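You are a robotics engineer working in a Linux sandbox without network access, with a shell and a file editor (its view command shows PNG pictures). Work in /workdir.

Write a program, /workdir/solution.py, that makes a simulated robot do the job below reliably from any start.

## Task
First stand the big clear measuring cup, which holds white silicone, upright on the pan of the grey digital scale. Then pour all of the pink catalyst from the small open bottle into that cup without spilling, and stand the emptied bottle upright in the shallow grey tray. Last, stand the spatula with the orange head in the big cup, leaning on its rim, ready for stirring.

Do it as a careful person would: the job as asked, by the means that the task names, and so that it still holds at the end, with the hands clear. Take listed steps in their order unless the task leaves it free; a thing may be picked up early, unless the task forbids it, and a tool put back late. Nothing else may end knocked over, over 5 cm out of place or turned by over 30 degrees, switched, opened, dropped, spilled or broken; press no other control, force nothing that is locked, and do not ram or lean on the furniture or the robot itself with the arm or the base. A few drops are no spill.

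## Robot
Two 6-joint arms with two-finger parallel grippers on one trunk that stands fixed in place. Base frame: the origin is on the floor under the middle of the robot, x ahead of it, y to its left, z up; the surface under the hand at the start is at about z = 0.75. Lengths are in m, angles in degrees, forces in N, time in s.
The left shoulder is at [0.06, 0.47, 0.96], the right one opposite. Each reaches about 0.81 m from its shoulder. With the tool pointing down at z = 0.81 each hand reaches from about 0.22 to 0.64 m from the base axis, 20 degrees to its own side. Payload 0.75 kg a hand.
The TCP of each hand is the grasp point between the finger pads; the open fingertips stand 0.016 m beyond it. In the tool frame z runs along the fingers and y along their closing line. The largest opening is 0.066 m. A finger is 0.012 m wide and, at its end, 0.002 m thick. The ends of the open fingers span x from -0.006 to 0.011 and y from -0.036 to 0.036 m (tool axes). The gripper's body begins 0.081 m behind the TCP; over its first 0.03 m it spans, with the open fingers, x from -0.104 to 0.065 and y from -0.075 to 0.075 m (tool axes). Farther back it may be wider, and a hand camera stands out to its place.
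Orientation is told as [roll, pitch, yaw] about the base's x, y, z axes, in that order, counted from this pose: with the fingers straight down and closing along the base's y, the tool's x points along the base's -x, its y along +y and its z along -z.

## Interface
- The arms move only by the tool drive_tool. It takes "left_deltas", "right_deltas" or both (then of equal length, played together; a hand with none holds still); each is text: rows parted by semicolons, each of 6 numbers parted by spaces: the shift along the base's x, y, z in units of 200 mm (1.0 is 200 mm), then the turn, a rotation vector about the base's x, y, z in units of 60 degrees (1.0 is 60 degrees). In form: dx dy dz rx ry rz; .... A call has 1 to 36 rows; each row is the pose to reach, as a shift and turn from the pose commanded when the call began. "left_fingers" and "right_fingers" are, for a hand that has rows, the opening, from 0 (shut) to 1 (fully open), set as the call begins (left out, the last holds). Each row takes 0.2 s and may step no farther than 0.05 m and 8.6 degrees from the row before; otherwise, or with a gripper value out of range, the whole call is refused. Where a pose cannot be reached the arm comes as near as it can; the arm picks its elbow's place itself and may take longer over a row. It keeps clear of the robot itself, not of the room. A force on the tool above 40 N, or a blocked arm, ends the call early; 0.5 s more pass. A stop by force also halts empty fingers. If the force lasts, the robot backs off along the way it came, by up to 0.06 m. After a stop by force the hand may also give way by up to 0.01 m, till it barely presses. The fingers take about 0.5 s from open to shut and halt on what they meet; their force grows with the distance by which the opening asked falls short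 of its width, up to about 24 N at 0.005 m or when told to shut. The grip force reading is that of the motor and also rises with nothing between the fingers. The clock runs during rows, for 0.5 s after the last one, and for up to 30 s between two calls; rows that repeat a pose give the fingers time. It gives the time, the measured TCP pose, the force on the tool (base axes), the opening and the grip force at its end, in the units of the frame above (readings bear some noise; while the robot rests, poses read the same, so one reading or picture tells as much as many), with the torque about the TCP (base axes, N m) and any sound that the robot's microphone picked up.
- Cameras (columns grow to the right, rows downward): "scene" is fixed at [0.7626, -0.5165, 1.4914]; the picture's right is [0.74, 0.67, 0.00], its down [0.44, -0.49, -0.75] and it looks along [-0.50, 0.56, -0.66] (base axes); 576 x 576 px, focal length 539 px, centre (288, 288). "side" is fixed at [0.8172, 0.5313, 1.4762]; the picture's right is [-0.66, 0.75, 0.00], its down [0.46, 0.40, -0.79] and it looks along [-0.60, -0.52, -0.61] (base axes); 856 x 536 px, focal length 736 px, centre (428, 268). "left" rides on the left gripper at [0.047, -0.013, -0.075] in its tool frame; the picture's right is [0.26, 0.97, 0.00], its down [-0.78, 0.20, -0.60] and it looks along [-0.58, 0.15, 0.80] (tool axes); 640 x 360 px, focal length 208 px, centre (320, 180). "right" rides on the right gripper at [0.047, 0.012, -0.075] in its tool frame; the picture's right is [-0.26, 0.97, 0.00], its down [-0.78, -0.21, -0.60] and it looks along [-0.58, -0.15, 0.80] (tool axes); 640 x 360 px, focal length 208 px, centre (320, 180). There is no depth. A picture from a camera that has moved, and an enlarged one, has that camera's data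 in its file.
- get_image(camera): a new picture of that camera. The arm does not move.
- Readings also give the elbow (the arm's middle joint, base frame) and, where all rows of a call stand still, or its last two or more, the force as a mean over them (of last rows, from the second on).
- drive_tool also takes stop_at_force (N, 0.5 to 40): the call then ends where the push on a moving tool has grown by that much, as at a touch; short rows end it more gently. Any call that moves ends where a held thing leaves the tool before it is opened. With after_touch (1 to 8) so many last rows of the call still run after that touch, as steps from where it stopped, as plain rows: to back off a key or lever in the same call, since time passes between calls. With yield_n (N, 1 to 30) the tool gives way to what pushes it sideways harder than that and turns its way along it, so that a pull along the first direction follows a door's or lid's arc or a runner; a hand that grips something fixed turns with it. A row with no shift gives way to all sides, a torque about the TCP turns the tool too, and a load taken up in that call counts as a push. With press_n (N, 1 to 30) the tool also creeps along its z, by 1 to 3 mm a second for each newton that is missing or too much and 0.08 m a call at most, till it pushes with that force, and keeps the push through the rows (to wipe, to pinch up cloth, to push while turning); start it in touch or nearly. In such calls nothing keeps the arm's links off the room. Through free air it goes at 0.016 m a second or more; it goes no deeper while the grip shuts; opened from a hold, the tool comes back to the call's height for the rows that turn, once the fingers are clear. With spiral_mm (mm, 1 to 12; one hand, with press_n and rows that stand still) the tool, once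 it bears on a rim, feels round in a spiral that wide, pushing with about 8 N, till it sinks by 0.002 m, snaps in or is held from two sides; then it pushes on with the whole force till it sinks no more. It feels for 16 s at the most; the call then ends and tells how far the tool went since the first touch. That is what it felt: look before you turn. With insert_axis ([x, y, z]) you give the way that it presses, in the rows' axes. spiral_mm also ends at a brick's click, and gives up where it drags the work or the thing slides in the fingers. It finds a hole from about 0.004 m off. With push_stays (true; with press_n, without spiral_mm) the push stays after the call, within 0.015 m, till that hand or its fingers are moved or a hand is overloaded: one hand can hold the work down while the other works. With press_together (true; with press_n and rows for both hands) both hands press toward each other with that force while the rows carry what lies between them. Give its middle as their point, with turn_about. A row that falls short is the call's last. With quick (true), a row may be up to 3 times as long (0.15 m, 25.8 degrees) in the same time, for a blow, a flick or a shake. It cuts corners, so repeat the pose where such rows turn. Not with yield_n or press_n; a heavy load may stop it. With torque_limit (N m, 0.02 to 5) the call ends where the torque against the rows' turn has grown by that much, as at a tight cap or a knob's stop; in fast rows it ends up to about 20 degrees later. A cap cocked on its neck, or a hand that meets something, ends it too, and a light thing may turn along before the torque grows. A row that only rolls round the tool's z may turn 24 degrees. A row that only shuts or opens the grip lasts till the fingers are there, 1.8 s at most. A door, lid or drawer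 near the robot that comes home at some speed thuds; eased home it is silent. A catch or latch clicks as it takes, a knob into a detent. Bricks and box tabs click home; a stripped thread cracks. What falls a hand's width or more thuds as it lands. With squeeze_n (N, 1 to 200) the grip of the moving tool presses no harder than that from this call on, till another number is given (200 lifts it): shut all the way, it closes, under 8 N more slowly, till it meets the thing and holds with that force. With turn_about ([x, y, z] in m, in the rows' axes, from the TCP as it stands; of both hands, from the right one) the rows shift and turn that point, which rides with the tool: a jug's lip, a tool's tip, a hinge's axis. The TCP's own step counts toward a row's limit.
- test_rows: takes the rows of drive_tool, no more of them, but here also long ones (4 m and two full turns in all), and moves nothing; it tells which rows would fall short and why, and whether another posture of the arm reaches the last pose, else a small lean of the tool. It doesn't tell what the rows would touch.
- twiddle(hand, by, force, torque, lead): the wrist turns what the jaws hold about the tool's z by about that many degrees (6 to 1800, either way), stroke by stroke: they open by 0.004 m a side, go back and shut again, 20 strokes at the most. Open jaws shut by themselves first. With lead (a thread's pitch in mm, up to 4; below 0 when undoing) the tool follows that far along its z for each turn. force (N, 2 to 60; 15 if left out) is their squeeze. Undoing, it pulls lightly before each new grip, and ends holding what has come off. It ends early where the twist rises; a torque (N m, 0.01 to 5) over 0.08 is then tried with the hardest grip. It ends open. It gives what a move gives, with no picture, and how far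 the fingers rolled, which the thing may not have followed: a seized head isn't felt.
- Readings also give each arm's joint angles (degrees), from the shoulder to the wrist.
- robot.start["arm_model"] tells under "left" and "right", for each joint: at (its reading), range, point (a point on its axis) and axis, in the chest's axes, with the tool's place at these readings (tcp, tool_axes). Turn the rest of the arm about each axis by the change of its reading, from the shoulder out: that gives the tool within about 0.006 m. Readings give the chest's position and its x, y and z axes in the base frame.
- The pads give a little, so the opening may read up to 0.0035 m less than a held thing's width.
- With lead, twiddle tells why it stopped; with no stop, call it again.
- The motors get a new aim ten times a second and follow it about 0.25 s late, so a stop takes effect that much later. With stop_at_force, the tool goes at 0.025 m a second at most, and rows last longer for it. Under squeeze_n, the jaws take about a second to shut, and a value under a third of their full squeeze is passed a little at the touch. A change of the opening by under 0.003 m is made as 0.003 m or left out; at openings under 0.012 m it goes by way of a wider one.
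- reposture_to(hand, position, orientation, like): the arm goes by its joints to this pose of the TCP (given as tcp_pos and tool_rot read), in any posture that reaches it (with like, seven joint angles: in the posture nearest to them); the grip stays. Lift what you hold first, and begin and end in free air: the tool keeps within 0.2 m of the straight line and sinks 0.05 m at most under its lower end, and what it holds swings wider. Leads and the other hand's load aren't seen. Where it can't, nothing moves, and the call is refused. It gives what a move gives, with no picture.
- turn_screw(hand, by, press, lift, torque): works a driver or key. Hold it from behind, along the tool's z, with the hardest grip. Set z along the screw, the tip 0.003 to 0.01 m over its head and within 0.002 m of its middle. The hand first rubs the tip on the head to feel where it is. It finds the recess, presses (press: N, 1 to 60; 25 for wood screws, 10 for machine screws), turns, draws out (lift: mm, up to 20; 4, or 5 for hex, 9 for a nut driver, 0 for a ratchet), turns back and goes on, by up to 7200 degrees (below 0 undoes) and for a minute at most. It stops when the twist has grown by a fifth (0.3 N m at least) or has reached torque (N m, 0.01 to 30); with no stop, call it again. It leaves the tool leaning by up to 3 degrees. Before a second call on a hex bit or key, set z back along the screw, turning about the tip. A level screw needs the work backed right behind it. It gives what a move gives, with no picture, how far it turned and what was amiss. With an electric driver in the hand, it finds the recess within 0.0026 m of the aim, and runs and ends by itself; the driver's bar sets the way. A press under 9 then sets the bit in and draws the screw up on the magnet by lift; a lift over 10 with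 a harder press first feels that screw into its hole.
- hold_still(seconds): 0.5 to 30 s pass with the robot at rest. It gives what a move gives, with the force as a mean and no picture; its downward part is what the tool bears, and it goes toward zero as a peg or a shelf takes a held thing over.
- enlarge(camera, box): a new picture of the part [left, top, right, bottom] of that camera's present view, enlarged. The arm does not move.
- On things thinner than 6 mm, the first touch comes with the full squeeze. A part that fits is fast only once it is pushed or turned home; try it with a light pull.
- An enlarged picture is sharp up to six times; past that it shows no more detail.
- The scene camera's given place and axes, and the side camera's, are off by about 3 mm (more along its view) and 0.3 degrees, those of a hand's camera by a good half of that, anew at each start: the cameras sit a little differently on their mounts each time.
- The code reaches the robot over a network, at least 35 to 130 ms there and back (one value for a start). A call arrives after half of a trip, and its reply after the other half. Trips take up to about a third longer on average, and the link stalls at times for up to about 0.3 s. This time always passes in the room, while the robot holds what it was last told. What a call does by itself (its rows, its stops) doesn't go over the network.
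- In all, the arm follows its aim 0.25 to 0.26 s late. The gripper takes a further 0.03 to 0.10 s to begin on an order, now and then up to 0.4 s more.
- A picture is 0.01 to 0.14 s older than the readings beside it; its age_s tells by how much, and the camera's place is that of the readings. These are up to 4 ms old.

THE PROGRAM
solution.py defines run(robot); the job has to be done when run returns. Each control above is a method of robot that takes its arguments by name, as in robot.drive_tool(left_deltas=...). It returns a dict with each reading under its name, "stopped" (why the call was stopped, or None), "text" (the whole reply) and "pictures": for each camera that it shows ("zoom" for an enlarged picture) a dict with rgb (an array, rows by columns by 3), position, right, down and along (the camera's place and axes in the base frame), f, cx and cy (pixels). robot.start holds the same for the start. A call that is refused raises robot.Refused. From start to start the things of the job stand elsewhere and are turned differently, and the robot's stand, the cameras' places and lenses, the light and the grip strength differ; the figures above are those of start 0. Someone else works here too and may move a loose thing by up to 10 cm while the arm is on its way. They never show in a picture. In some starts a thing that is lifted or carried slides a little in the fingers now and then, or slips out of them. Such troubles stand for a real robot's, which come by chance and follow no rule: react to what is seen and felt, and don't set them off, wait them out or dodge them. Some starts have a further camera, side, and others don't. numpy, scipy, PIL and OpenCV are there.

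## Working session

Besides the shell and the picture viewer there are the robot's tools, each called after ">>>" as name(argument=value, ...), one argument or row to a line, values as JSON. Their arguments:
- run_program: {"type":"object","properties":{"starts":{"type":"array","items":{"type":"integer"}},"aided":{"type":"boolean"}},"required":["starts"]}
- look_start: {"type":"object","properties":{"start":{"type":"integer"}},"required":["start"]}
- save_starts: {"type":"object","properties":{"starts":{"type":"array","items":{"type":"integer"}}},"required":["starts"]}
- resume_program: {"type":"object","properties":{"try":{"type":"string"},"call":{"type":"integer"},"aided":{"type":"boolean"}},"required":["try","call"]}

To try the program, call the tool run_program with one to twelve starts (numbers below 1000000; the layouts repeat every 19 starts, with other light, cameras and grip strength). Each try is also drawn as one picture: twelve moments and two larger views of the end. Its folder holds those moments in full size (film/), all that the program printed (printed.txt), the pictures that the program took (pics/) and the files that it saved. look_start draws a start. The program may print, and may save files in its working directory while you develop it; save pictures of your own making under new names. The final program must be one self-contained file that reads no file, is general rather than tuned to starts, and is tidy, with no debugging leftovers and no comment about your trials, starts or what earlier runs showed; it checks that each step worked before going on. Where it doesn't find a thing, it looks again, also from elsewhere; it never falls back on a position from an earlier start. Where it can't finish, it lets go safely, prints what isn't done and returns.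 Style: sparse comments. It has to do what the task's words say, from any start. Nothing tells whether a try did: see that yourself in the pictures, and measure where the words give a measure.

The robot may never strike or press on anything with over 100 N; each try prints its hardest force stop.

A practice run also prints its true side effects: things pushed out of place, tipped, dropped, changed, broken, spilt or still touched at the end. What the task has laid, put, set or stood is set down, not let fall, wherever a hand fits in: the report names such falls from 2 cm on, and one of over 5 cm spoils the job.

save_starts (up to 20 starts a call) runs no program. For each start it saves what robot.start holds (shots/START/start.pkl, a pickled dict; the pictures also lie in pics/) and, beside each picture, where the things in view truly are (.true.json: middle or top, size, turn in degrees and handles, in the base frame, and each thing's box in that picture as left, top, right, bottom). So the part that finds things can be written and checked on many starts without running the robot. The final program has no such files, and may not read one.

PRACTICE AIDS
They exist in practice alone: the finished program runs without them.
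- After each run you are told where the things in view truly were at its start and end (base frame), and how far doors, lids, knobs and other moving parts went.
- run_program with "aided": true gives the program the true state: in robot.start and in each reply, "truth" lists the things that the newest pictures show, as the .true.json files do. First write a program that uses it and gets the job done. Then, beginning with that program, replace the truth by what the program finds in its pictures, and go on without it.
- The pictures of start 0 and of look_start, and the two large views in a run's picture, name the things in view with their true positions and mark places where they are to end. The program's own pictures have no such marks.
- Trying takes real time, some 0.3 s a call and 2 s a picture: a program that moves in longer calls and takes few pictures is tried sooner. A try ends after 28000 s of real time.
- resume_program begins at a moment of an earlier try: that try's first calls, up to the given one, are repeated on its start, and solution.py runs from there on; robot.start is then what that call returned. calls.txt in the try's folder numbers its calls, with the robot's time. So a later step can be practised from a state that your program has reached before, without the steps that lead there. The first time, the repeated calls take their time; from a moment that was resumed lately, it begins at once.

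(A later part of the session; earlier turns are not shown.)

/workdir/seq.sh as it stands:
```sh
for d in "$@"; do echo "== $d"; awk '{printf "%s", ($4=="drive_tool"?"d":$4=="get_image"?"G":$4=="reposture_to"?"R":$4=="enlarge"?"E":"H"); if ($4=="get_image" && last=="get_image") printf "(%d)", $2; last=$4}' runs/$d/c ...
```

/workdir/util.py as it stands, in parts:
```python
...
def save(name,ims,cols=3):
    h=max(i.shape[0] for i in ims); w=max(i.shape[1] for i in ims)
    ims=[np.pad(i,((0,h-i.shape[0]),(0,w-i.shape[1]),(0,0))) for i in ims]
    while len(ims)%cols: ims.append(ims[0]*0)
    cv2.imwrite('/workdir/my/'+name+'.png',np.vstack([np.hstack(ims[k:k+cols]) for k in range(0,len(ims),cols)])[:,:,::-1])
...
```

>>> run_program(
  starts=[146,147,148,149,150,151,152,153],
)

```text
start 146: the program ran to its end; ended at 333 s after 239 calls; force stops 0; side effects: none; picture: runs/059_start146/film.png
truly, at the start (base frame, m): big measuring cup middle [0.497, 0.342, 0.811], turned 44.0 degrees; scale pan top [0.442, 0.1, 0.775], turned -88.0 degrees; catalyst bottle middle [0.542, -0.132, 0.804], turned -103.0 degrees; drying tray middle [0.322, -0.083, 0.761], turned 15.0 degrees; mixing spatula middle [0.393, -0.338, 0.754], turned -36.0 degrees; scale power key middle [0.351, 0.147, 0.772], slid to -0.0 (shut 0.0, open 0.002); scale tare key middle [0.351, 0.053, 0.772], slid to -0.0 (shut 0.0, open 0.002); digital scale middle [0.42, 0.1, 0.762], turned -90.0 degrees
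truly, at the end (base frame, m): big measuring cup middle [0.443, 0.094, 0.836], turned 19.0 degrees; scale pan top [0.442, 0.1, 0.775], turned -88.0 degrees; catalyst bottle middle [0.325, -0.08, 0.808], turned -82.0 degrees; drying tray middle [0.324, -0.081, 0.761], turned 15.0 degrees; mixing spatula middle [0.445, 0.119, 0.874], turned -93.0 degrees; hot glue stick middle [0.33, -0.575, 0.755], turned -15.0 degrees; hot glue stick middle [0.32, -0.605, 0.755], turned -2.0 degrees; used stick with cured rubber on it middle [0.45, -0.6, 0.751], turned -78.0 degrees; scale power key middle [0.351, 0.147, 0.772], slid to -0.0 (shut 0.0, open 0.002); silicone can cap middle [0.66, -0.236, 0.92], turned -82.0 degrees; small measuring cup middle [0.63, -0.425, 0.788], turned -70.0 degrees
truly, parts that move: scale power key slides from 0 (shut) to 2 (open) mm: -0 at the start, -0 to -0 on the way, -0 at the end; scale tare key slides from 0 (shut) to 2 (open) mm: -0 at the start, -0 to -0 on the way, -0 at the end

start 147: the program ran to its end; ended at 347 s after 232 calls; force stops 0; side effects: none; picture: runs/059_start147/film.png
truly, at the start (base frame, m): big measuring cup middle [0.396, 0.301, 0.811], turned -17.0 degrees; scale pan top [0.442, 0.1, 0.775], turned -88.0 degrees; catalyst bottle middle [0.533, -0.089, 0.804], turned -126.0 degrees; drying tray middle [0.326, -0.078, 0.761], turned 0.0 degrees; mixing spatula middle [0.478, -0.3, 0.754], turned 129.0 degrees; scale tare key middle [0.351, 0.053, 0.772], slid to -0.0 (shut 0.0, open 0.002); scale power key middle [0.351, 0.147, 0.772], slid to -0.0 (shut 0.0, open 0.002); digital scale middle [0.42, 0.1, 0.762], turned -90.0 degrees
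truly, at the end (base frame, m): big measuring cup middle [0.445, 0.096, 0.836], turned -30.0 degrees; scale pan top [0.442, 0.1, 0.775], turned -88.0 degrees; catalyst bottle middle [0.321, -0.077, 0.808], turned -109.0 degrees; drying tray middle [0.327, -0.077, 0.761], turned 0.0 degrees; mixing spatula middle [0.469, 0.107, 0.875], turned -150.0 degrees; hot glue stick middle [0.33, -0.575, 0.755], turned -15.0 degrees; hot glue stick middle [0.32, -0.605, 0.755], turned -2.0 degrees; used stick with cured rubber on it middle [0.45, -0.6, 0.751], turned -78.0 degrees; scale power key middle [0.351, 0.147, 0.772], slid to -0.0 (shut 0.0, open 0.002); silicone can cap middle [0.66, -0.236, 0.92], turned -82.0 degrees; small measuring cup middle [0.63, -0.425, 0.788], turned -70.0 degrees; glue gun trigger middle [0.36, -0.747, 0.766], turned to -0.0 degrees (shut 0.0, open 20.0)
truly, parts that move: scale tare key slides from 0 (shut) to 2 (open) mm: -0 at the start, -0 to -0 on the way, -0 at the end; scale power key slides from 0 (shut) to 2 (open) mm: -0 at the start, -0 to -0 on the way, -0 at the end; glue gun trigger turns from 0 (shut) to 20 (open) degrees: -0 at the start, -0 to -0 on the way, -0 at the end; degasser door turns from 0 (shut) to 105 (open) degrees: 0 at the start, 0 to 0 on the way, 0 at the end

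start 148: the program ran to its end; ended at 342 s after 237 calls; force stops 0; side effects: none; picture: runs/059_start148/film.png
truly, at the start (base frame, m): big measuring cup middle [0.432, 0.336, 0.811], turned -102.0 degrees; scale pan top [0.442, 0.05, 0.775], turned -88.0 degrees; catalyst bottle middle [0.471, -0.156, 0.804], turned -107.0 degrees; drying tray middle [0.286, -0.163, 0.761], turned -91.0 degrees; mixing spatula middle [0.481, -0.298, 0.754], turned 8.0 degrees; scale power key middle [0.351, 0.097, 0.772], slid to -0.0 (shut 0.0, open 0.002); scale tare key middle [0.351, 0.003, 0.772], slid to -0.0 (shut 0.0, open 0.002); digital scale middle [0.42, 0.05, 0.762], turned -90.0 degrees
truly, at the end (base frame, m): big measuring cup middle [0.447, 0.042, 0.836], turned -127.0 degrees; scale pan top [0.442, 0.05, 0.775], turned -88.0 degrees; catalyst bottle middle [0.303, -0.16, 0.808], turned -92.0 degrees; drying tray middle [0.287, -0.162, 0.761], turned -91.0 degrees; mixing spatula middle [0.448, 0.068, 0.875], turned -96.0 degrees; hot glue stick middle [0.33, -0.625, 0.755], turned -15.0 degrees; hot glue stick middle [0.32, -0.655, 0.755], turned -2.0 degrees; used stick with cured rubber on it middle [0.45, -0.65, 0.751], turned -78.0 degrees; silicone can cap middle [0.66, -0.286, 0.92], turned -82.0 degrees; small measuring cup middle [0.63, -0.475, 0.788], turned -70.0 degrees; can of silicone middle [0.665, -0.318, 0.843], turned -82.0 degrees; notebook middle [0.365, 0.735, 0.756], turned 7.0 degrees
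truly, parts that move: scale power key slides from 0 (shut) to 2 (open) mm: -0 at the start, -0 to -0 on the way, -0 at the end; scale tare key slides from 0 (shut) to 2 (open) mm: -0 at the start, -0 to -0 on the way, -0 at the end

start 149: the program ran to its end; ended at 328 s after 235 calls; force stops 0; side effects: none; picture: runs/059_start149/film.png
truly, at the start (base frame, m): big measuring cup middle [0.306, 0.301, 0.811], turned 13.0 degrees; scale pan top [0.442, 0.1, 0.775], turned -88.0 degrees; catalyst bottle middle [0.574, -0.036, 0.804], turned 147.0 degrees; drying tray middle [0.32, -0.095, 0.761], turned 157.0 degrees; mixing spatula middle [0.332, -0.315, 0.754], turned -75.0 degrees; scale power key middle [0.351, 0.147, 0.772], slid to -0.0 (shut 0.0, open 0.002); scale tare key middle [0.351, 0.053, 0.772], slid to -0.0 (shut 0.0, open 0.002); digital scale middle [0.42, 0.1, 0.762], turned -90.0 degrees
truly, at the end (base frame, m): big measuring cup middle [0.447, 0.095, 0.836], turned 10.0 degrees; scale pan top [0.442, 0.1, 0.775], turned -88.0 degrees; catalyst bottle middle [0.321, -0.09, 0.808], turned 162.0 degrees; drying tray middle [0.321, -0.093, 0.761], turned 157.0 degrees; mixing spatula middle [0.449, 0.121, 0.874], turned -93.0 degrees; hot glue stick middle [0.33, -0.575, 0.755], turned -15.0 degrees; hot glue stick middle [0.32, -0.605, 0.755], turned -2.0 degrees; used stick with cured rubber on it middle [0.45, -0.6, 0.751], turned -78.0 degrees; scale power key middle [0.351, 0.147, 0.772], slid to -0.0 (shut 0.0, open 0.002); silicone can cap middle [0.66, -0.236, 0.92], turned -82.0 degrees; small measuring cup middle [0.63, -0.425, 0.788], turned -70.0 degrees
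truly, parts that move: scale power key slides from 0 (shut) to 2 (open) mm: -0 at the start, -0 to -0 on the way, -0 at the end; scale tare key slides from 0 (shut) to 2 (open) mm: -0 at the start, -0 to -0 on the way, -0 at the end

start 150: the program ran to its end; ended at 328 s after 234 calls; force stops 0; side effects: none; picture: runs/059_start150/film.png
truly, at the start (base frame, m): big measuring cup middle [0.315, 0.381, 0.811], turned 43.0 degrees; scale pan top [0.392, 0.1, 0.775], turned -88.0 degrees; catalyst bottle middle [0.491, -0.134, 0.804], turned -101.0 degrees; drying tray middle [0.305, -0.052, 0.761], turned 6.0 degrees; mixing spatula middle [0.436, -0.248, 0.754], turned 23.0 degrees; scale power key middle [0.301, 0.147, 0.772], slid to -0.0 (shut 0.0, open 0.002); scale tare key middle [0.301, 0.053, 0.772], slid to -0.0 (shut 0.0, open 0.002); digital scale middle [0.37, 0.1, 0.762], turned -90.0 degrees; silicone can cap middle [0.61, -0.236, 0.92], turned -82.0 degrees
truly, at the end (base frame, m): big measuring cup middle [0.39, 0.088, 0.836], turned 13.0 degrees; scale pan top [0.392, 0.1, 0.775], turned -88.0 degrees; catalyst bottle middle [0.301, -0.059, 0.808], turned -70.0 degrees; drying tray middle [0.306, -0.051, 0.761], turned 6.0 degrees; mixing spatula middle [0.39, 0.114, 0.875], turned -93.0 degrees; hot glue stick middle [0.28, -0.575, 0.755], turned -15.0 degrees; hot glue stick middle [0.27, -0.605, 0.755], turned -2.0 degrees; used stick with cured rubber on it middle [0.4, -0.6, 0.751], turned -78.0 degrees; silicone can cap middle [0.61, -0.236, 0.92], turned -82.0 degrees; small measuring cup middle [0.58, -0.425, 0.788], turned -70.0 degrees; scale power key middle [0.301, 0.147, 0.772], slid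 to -0.0 (shut 0.0, open 0.002); can of silicone middle [0.615, -0.268, 0.843], turned -82.0 degrees; glue gun trigger middle [0.31, -0.747, 0.766], turned to -0.0 degrees (shut 0.0, open 20.0)
truly, parts that move: scale power key slides from 0 (shut) to 2 (open) mm: -0 at the start, -0 to -0 on the way, -0 at the end; scale tare key slides from 0 (shut) to 2 (open) mm: -0 at the start, -0 to -0 on the way, -0 at the end; glue gun trigger turns from 0 (shut) to 20 (open) degrees: -0 at the start, -0 to -0 on the way, -0 at the end

start 151: the program ran to its end; ended at 335 s after 235 calls; force stops 0; side effects: none; picture: runs/059_start151/film.png
truly, at the start (base frame, m): big measuring cup middle [0.433, 0.278, 0.811], turned 108.0 degrees; scale pan top [0.442, 0.1, 0.775], turned -88.0 degrees; catalyst bottle middle [0.562, -0.004, 0.804], turned -70.0 degrees; drying tray middle [0.32, -0.103, 0.761], turned -162.0 degrees; mixing spatula middle [0.362, -0.289, 0.754], turned 179.0 degrees; scale power key middle [0.351, 0.147, 0.772], slid to -0.0 (shut 0.0, open 0.002); scale tare key middle [0.351, 0.053, 0.772], slid to -0.0 (shut 0.0, open 0.002); digital scale middle [0.42, 0.1, 0.762], turned -90.0 degrees
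truly, at the end (base frame, m): big measuring cup middle [0.445, 0.095, 0.836], turned 97.0 degrees; scale pan top [0.442, 0.1, 0.775], turned -88.0 degrees; catalyst bottle middle [0.321, -0.1, 0.808], turned -57.0 degrees; drying tray middle [0.321, -0.102, 0.761], turned -162.0 degrees; mixing spatula middle [0.468, 0.105, 0.874], turned -154.0 degrees; hot glue stick middle [0.33, -0.575, 0.755], turned -15.0 degrees; hot glue stick middle [0.32, -0.605, 0.755], turned -2.0 degrees; used stick with cured rubber on it middle [0.45, -0.6, 0.751], turned -78.0 degrees; scale power key middle [0.351, 0.147, 0.772], slid to -0.0 (shut 0.0, open 0.002); silicone can cap middle [0.66, -0.236, 0.92], turned -82.0 degrees; small measuring cup middle [0.63, -0.425, 0.788], turned -70.0 degrees; glue gun trigger middle [0.36, -0.747, 0.766], turned to -0.0 degrees (shut 0.0, open 20.0)
truly, parts that move: scale power key slides from 0 (shut) to 2 (open) mm: -0 at the start, -0 to -0 on the way, -0 at the end; scale tare key slides from 0 (shut) to 2 (open) mm: -0 at the start, -0 to -0 on the way, -0 at the end; glue gun trigger turns from 0 (shut) to 20 (open) degrees: -0 at the start, -0 to -0 on the way, -0 at the end

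start 152: the program ran to its end; ended at 408 s after 283 calls; force stops 0; side effects: none; picture: runs/059_start152/film.png
truly, at the start (base frame, m): big measuring cup middle [0.358, 0.287, 0.811], turned -55.0 degrees; scale pan top [0.392, 0.1, 0.775], turned -88.0 degrees; catalyst bottle middle [0.46, -0.197, 0.804], turned -126.0 degrees; drying tray middle [0.29, -0.08, 0.761], turned -90.0 degrees; mixing spatula middle [0.366, -0.273, 0.754], turned 175.0 degrees; scale tare key middle [0.301, 0.053, 0.772], slid to -0.0 (shut 0.0, open 0.002); scale power key middle [0.301, 0.147, 0.772], slid to -0.0 (shut 0.0, open 0.002); digital scale middle [0.37, 0.1, 0.762], turned -90.0 degrees; silicone can cap middle [0.61, -0.236, 0.92], turned -82.0 degrees
truly, at the end (base frame, m): big measuring cup middle [0.394, 0.093, 0.836], turned -62.0 degrees; scale pan top [0.392, 0.1, 0.775], turned -88.0 degrees; catalyst bottle middle [0.297, -0.076, 0.808], turned -104.0 degrees; drying tray middle [0.291, -0.079, 0.761], turned -90.0 degrees; mixing spatula middle [0.415, 0.108, 0.874], turned -145.0 degrees; hot glue stick middle [0.28, -0.575, 0.755], turned -15.0 degrees; hot glue stick middle [0.27, -0.605, 0.755], turned -2.0 degrees; used stick with cured rubber on it middle [0.4, -0.6, 0.751], turned -78.0 degrees; silicone can cap middle [0.61, -0.236, 0.92], turned -82.0 degrees; small measuring cup middle [0.58, -0.425, 0.788], turned -70.0 degrees; scale power key middle [0.301, 0.147, 0.772], slid to -0.0 (shut 0.0, open 0.002); can of silicone middle [0.615, -0.268, 0.843], turned -82.0 degrees; glue gun trigger middle [0.31, -0.747, 0.766], turned to -0.0 degrees (shut 0.0, open 20.0)
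truly, parts that move: scale tare key slides from 0 (shut) to 2 (open) mm: -0 at the start, -0 to -0 on the way, -0 at the end; scale power key slides from 0 (shut) to 2 (open) mm: -0 at the start, -0 to -0 on the way, -0 at the end; glue gun trigger turns from 0 (shut) to 20 (open) degrees: -0 at the start, -0 to -0 on the way, -0 at the end

start 153: the program ran to its end; ended at 326 s after 239 calls; force stops 0; side effects: none; picture: runs/059_start153/film.png
truly, at the start (base frame, m): big measuring cup middle [0.449, 0.359, 0.811], turned 70.0 degrees; scale pan top [0.392, 0.1, 0.775], turned -88.0 degrees; catalyst bottle middle [0.414, -0.042, 0.804], turned 171.0 degrees; drying tray middle [0.29, -0.08, 0.761], turned -90.0 degrees; mixing spatula middle [0.314, -0.274, 0.754], turned -137.0 degrees; scale tare key middle [0.301, 0.053, 0.772], slid to -0.0 (shut 0.0, open 0.002); scale power key middle [0.301, 0.147, 0.772], slid to -0.0 (shut 0.0, open 0.002); digital scale middle [0.37, 0.1, 0.762], turned -90.0 degrees; silicone can cap middle [0.61, -0.236, 0.92], turned -82.0 degrees
truly, at the end (base frame, m): big measuring cup middle [0.392, 0.092, 0.836], turned 46.0 degrees; scale pan top [0.392, 0.1, 0.775], turned -88.0 degrees; catalyst bottle middle [0.3, -0.08, 0.808], turned 179.0 degrees; drying tray middle [0.291, -0.079, 0.761], turned -90.0 degrees; mixing spatula middle [0.391, 0.118, 0.874], turned -86.0 degrees; hot glue stick middle [0.28, -0.575, 0.755], turned -15.0 degrees; hot glue stick middle [0.27, -0.605, 0.755], turned -2.0 degrees; used stick with cured rubber on it middle [0.4, -0.6, 0.751], turned -78.0 degrees; silicone can cap middle [0.61, -0.236, 0.92], turned -82.0 degrees; small measuring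 cup middle [0.58, -0.425, 0.788], turned -70.0 degrees; scale power key middle [0.301, 0.147, 0.772], slid to -0.0 (shut 0.0, open 0.002); can of silicone middle [0.615, -0.268, 0.843], turned -82.0 degrees; glue gun trigger middle [0.31, -0.747, 0.766], turned to -0.0 degrees (shut 0.0, open 20.0)
truly, parts that move: scale tare key slides from 0 (shut) to 2 (open) mm: -0 at the start, -0 to -0 on the way, -0 at the end; scale power key slides from 0 (shut) to 2 (open) mm: -0 at the start, -0 to -0 on the way, -0 at the end; glue gun trigger turns from 0 (shut) to 20 (open) degrees: -0 at the start, -0 to -0 on the way, -0 at the end
```

```bash
cd /workdir && for d in runs/059_*; do echo -n "$d: [$(cat $d/printed.txt)] "; done; echo; sh seq.sh 059_start152; cat > endviews2.py <<'E'
import sys,glob
from PIL import Image, ImageDraw
ds=sorted(glob.glob('runs/%s*'%sys.argv[1]))
W=Image.new('RGB',(1600,(400+225)*((len(ds)+3)//4)))
for k,d in enumerate(ds):
    fs=sorted(glob.glob(d+'/pics/*.png'))
    calls=[l.split() for l in open(d+'/calls.txt') if l[0].isdigit()]
    h=[int(c[0]) for c in calls if c[3]=='hold_still'][0]
    pics=[c for c in calls if c[3] in('get_image','enlarge')]
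    last=None
    for c,f in zip(pics,fs[len(fs)-len(pics):]):
        if int(c[0])<=h: continue
        if 'scene' in f: break
        if 'right' in f: last=f
    x,y=400*(k%4),625*(k//4)
    i=Image.open([f for f in fs if 'zoom' in f][-1]).convert('RGB').resize((400,400)); ImageDraw.Draw(i).text((4,4),d[5:],fill=(255,0,0)); W.paste(i,(x,y))
    W.paste(Image.open(last).convert('RGB').crop((120,0,520,225)).rotate(180),(x,y+400))
W.save('my/z.png')
E
python endviews2.py 059
```

```text
runs/059_start146: [] runs/059_start147: [] runs/059_start148: [] runs/059_start149: [] runs/059_start150: [] runs/059_start151: [] runs/059_start152: [] runs/059_start153: [] 
== 059_start152
RRdGG(6)EERdGG(17)G(17)EEdRdGddGdGdGddGdGEddGG(45)ddddddddddddddddGdREEGG(71)EEdGG(76)EERdRdGG(93)G(94)EEdRdRdGdGG(106)EEdRdRdGddGdGdGddGdddRdRddGG(144)EERdRdGddGdGdGddGdRdGEdRdGdddEGddddddddHGddddddGdRdEGdRdddEGdddddddddddddddGddRdREdGG(284)EERdGdddGdddRdGG(307)EERdGddGdddddddddddGdGddGddddEEdRdGddddEEGdddddddddddddddddddddHdRddREE
```

View /workdir/my/z.png

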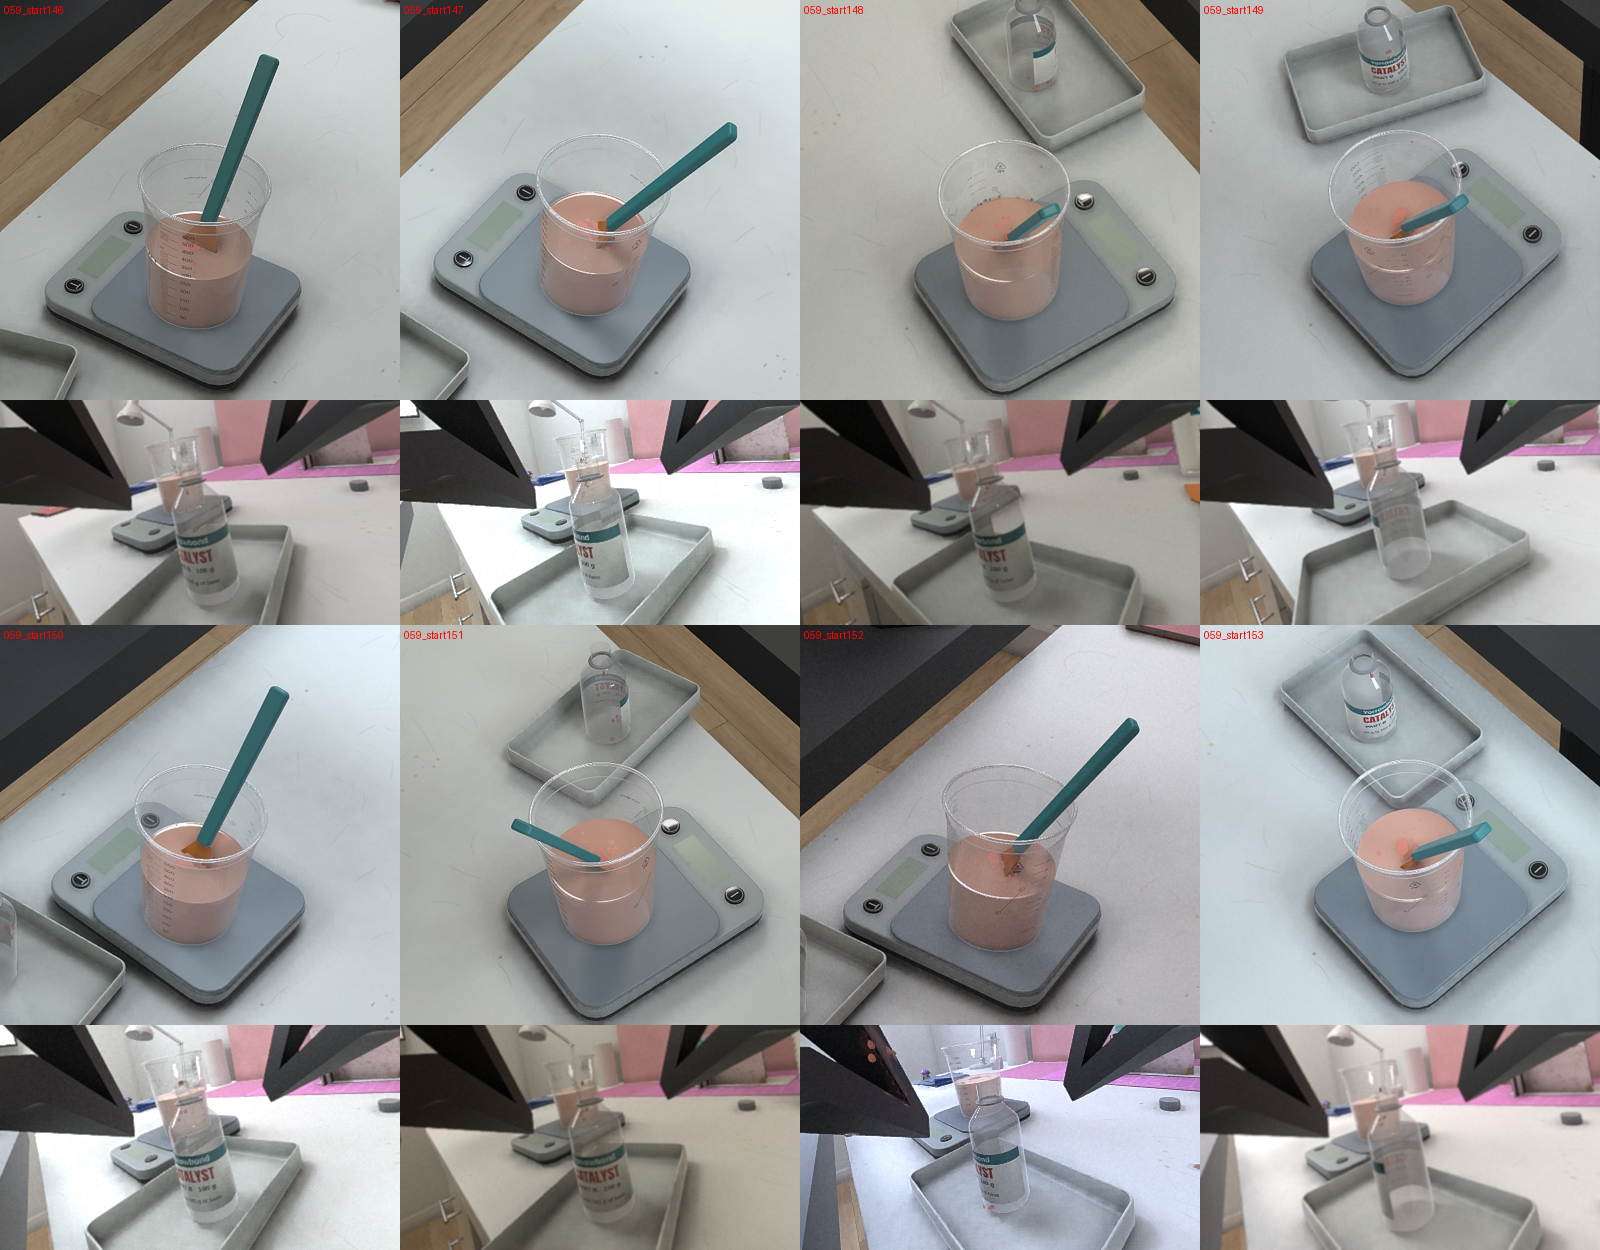

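```bash
cd /workdir && sed -n 88,112p runs/059_start152/calls.txt | tr '\n' ';'; echo; python - <<'E'
import glob
from PIL import Image, ImageDraw
d='runs/059_start152'
fs=sorted(glob.glob(d+'/pics/*.png'))
calls=[l.split() for l in open(d+'/calls.txt') if l[0].isdigit()]
pics=[c for c in calls if c[3] in('get_image','enlarge')]
sel=[(c,f) for c,f in zip(pics,fs[len(fs)-len(pics):]) if ('right' in f and (122<float(c[1])<235 or 290<float(c[1])<320)) or ('zoom' in f and 140<float(c[1])<150)]
print([(c[1],f[-13:]) for c,f in sel])
W=Image.new('RGB',(1920,270*((len(sel)+3)//4)))
for k,(c,f) in enumerate(sel):
    i=Image.open(f).convert('RGB'); i.thumbnail((480,270)); ImageDraw.Draw(i).text((4,4),c[1]+' '+f[-13:],fill=(255,0,0)); W.paste(i,(480*(k%4),270*(k//4)))
W.save('my/z2.png')
E
```

```text
88 116.3 s drive_tool;89 117.3 s reposture_to;90 119.0 s drive_tool;91 119.0 s get_image;92 121.2 s drive_tool;93 122.2 s drive_tool;94 122.4 s get_image;95 125.0 s drive_tool;96 125.1 s get_image;97 127.2 s drive_tool;98 127.4 s get_image;99 129.4 s drive_tool;100 130.6 s drive_tool;101 130.7 s get_image;102 134.0 s drive_tool;103 135.8 s drive_tool;104 136.9 s drive_tool;105 137.9 s reposture_to;106 139.3 s drive_tool;107 141.6 s reposture_to;108 143.0 s drive_tool;109 144.4 s drive_tool;110 144.5 s get_image;111 144.8 s get_image;112 147.4 s enlarge;
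[('122.4', '111_right.png'), ('125.1', '113_right.png'), ('127.4', '115_right.png'), ('130.7', '119_right.png'), ('147.4', '/132_zoom.png'), ('148.0', '/133_zoom.png'), ('155.2', '139_right.png'), ('158.6', '142_right.png'), ('161.4', '145_right.png'), ('163.8', '147_right.png'), ('167.0', '150_right.png'), ('172.8', '155_right.png'), ('182.5', '161_right.png'), ('192.1', '166_right.png'), ('223.8', '179_right.png'), ('293.6', '232_right.png'), ('297.8', '236_right.png'), ('317.5', '249_right.png')]
```

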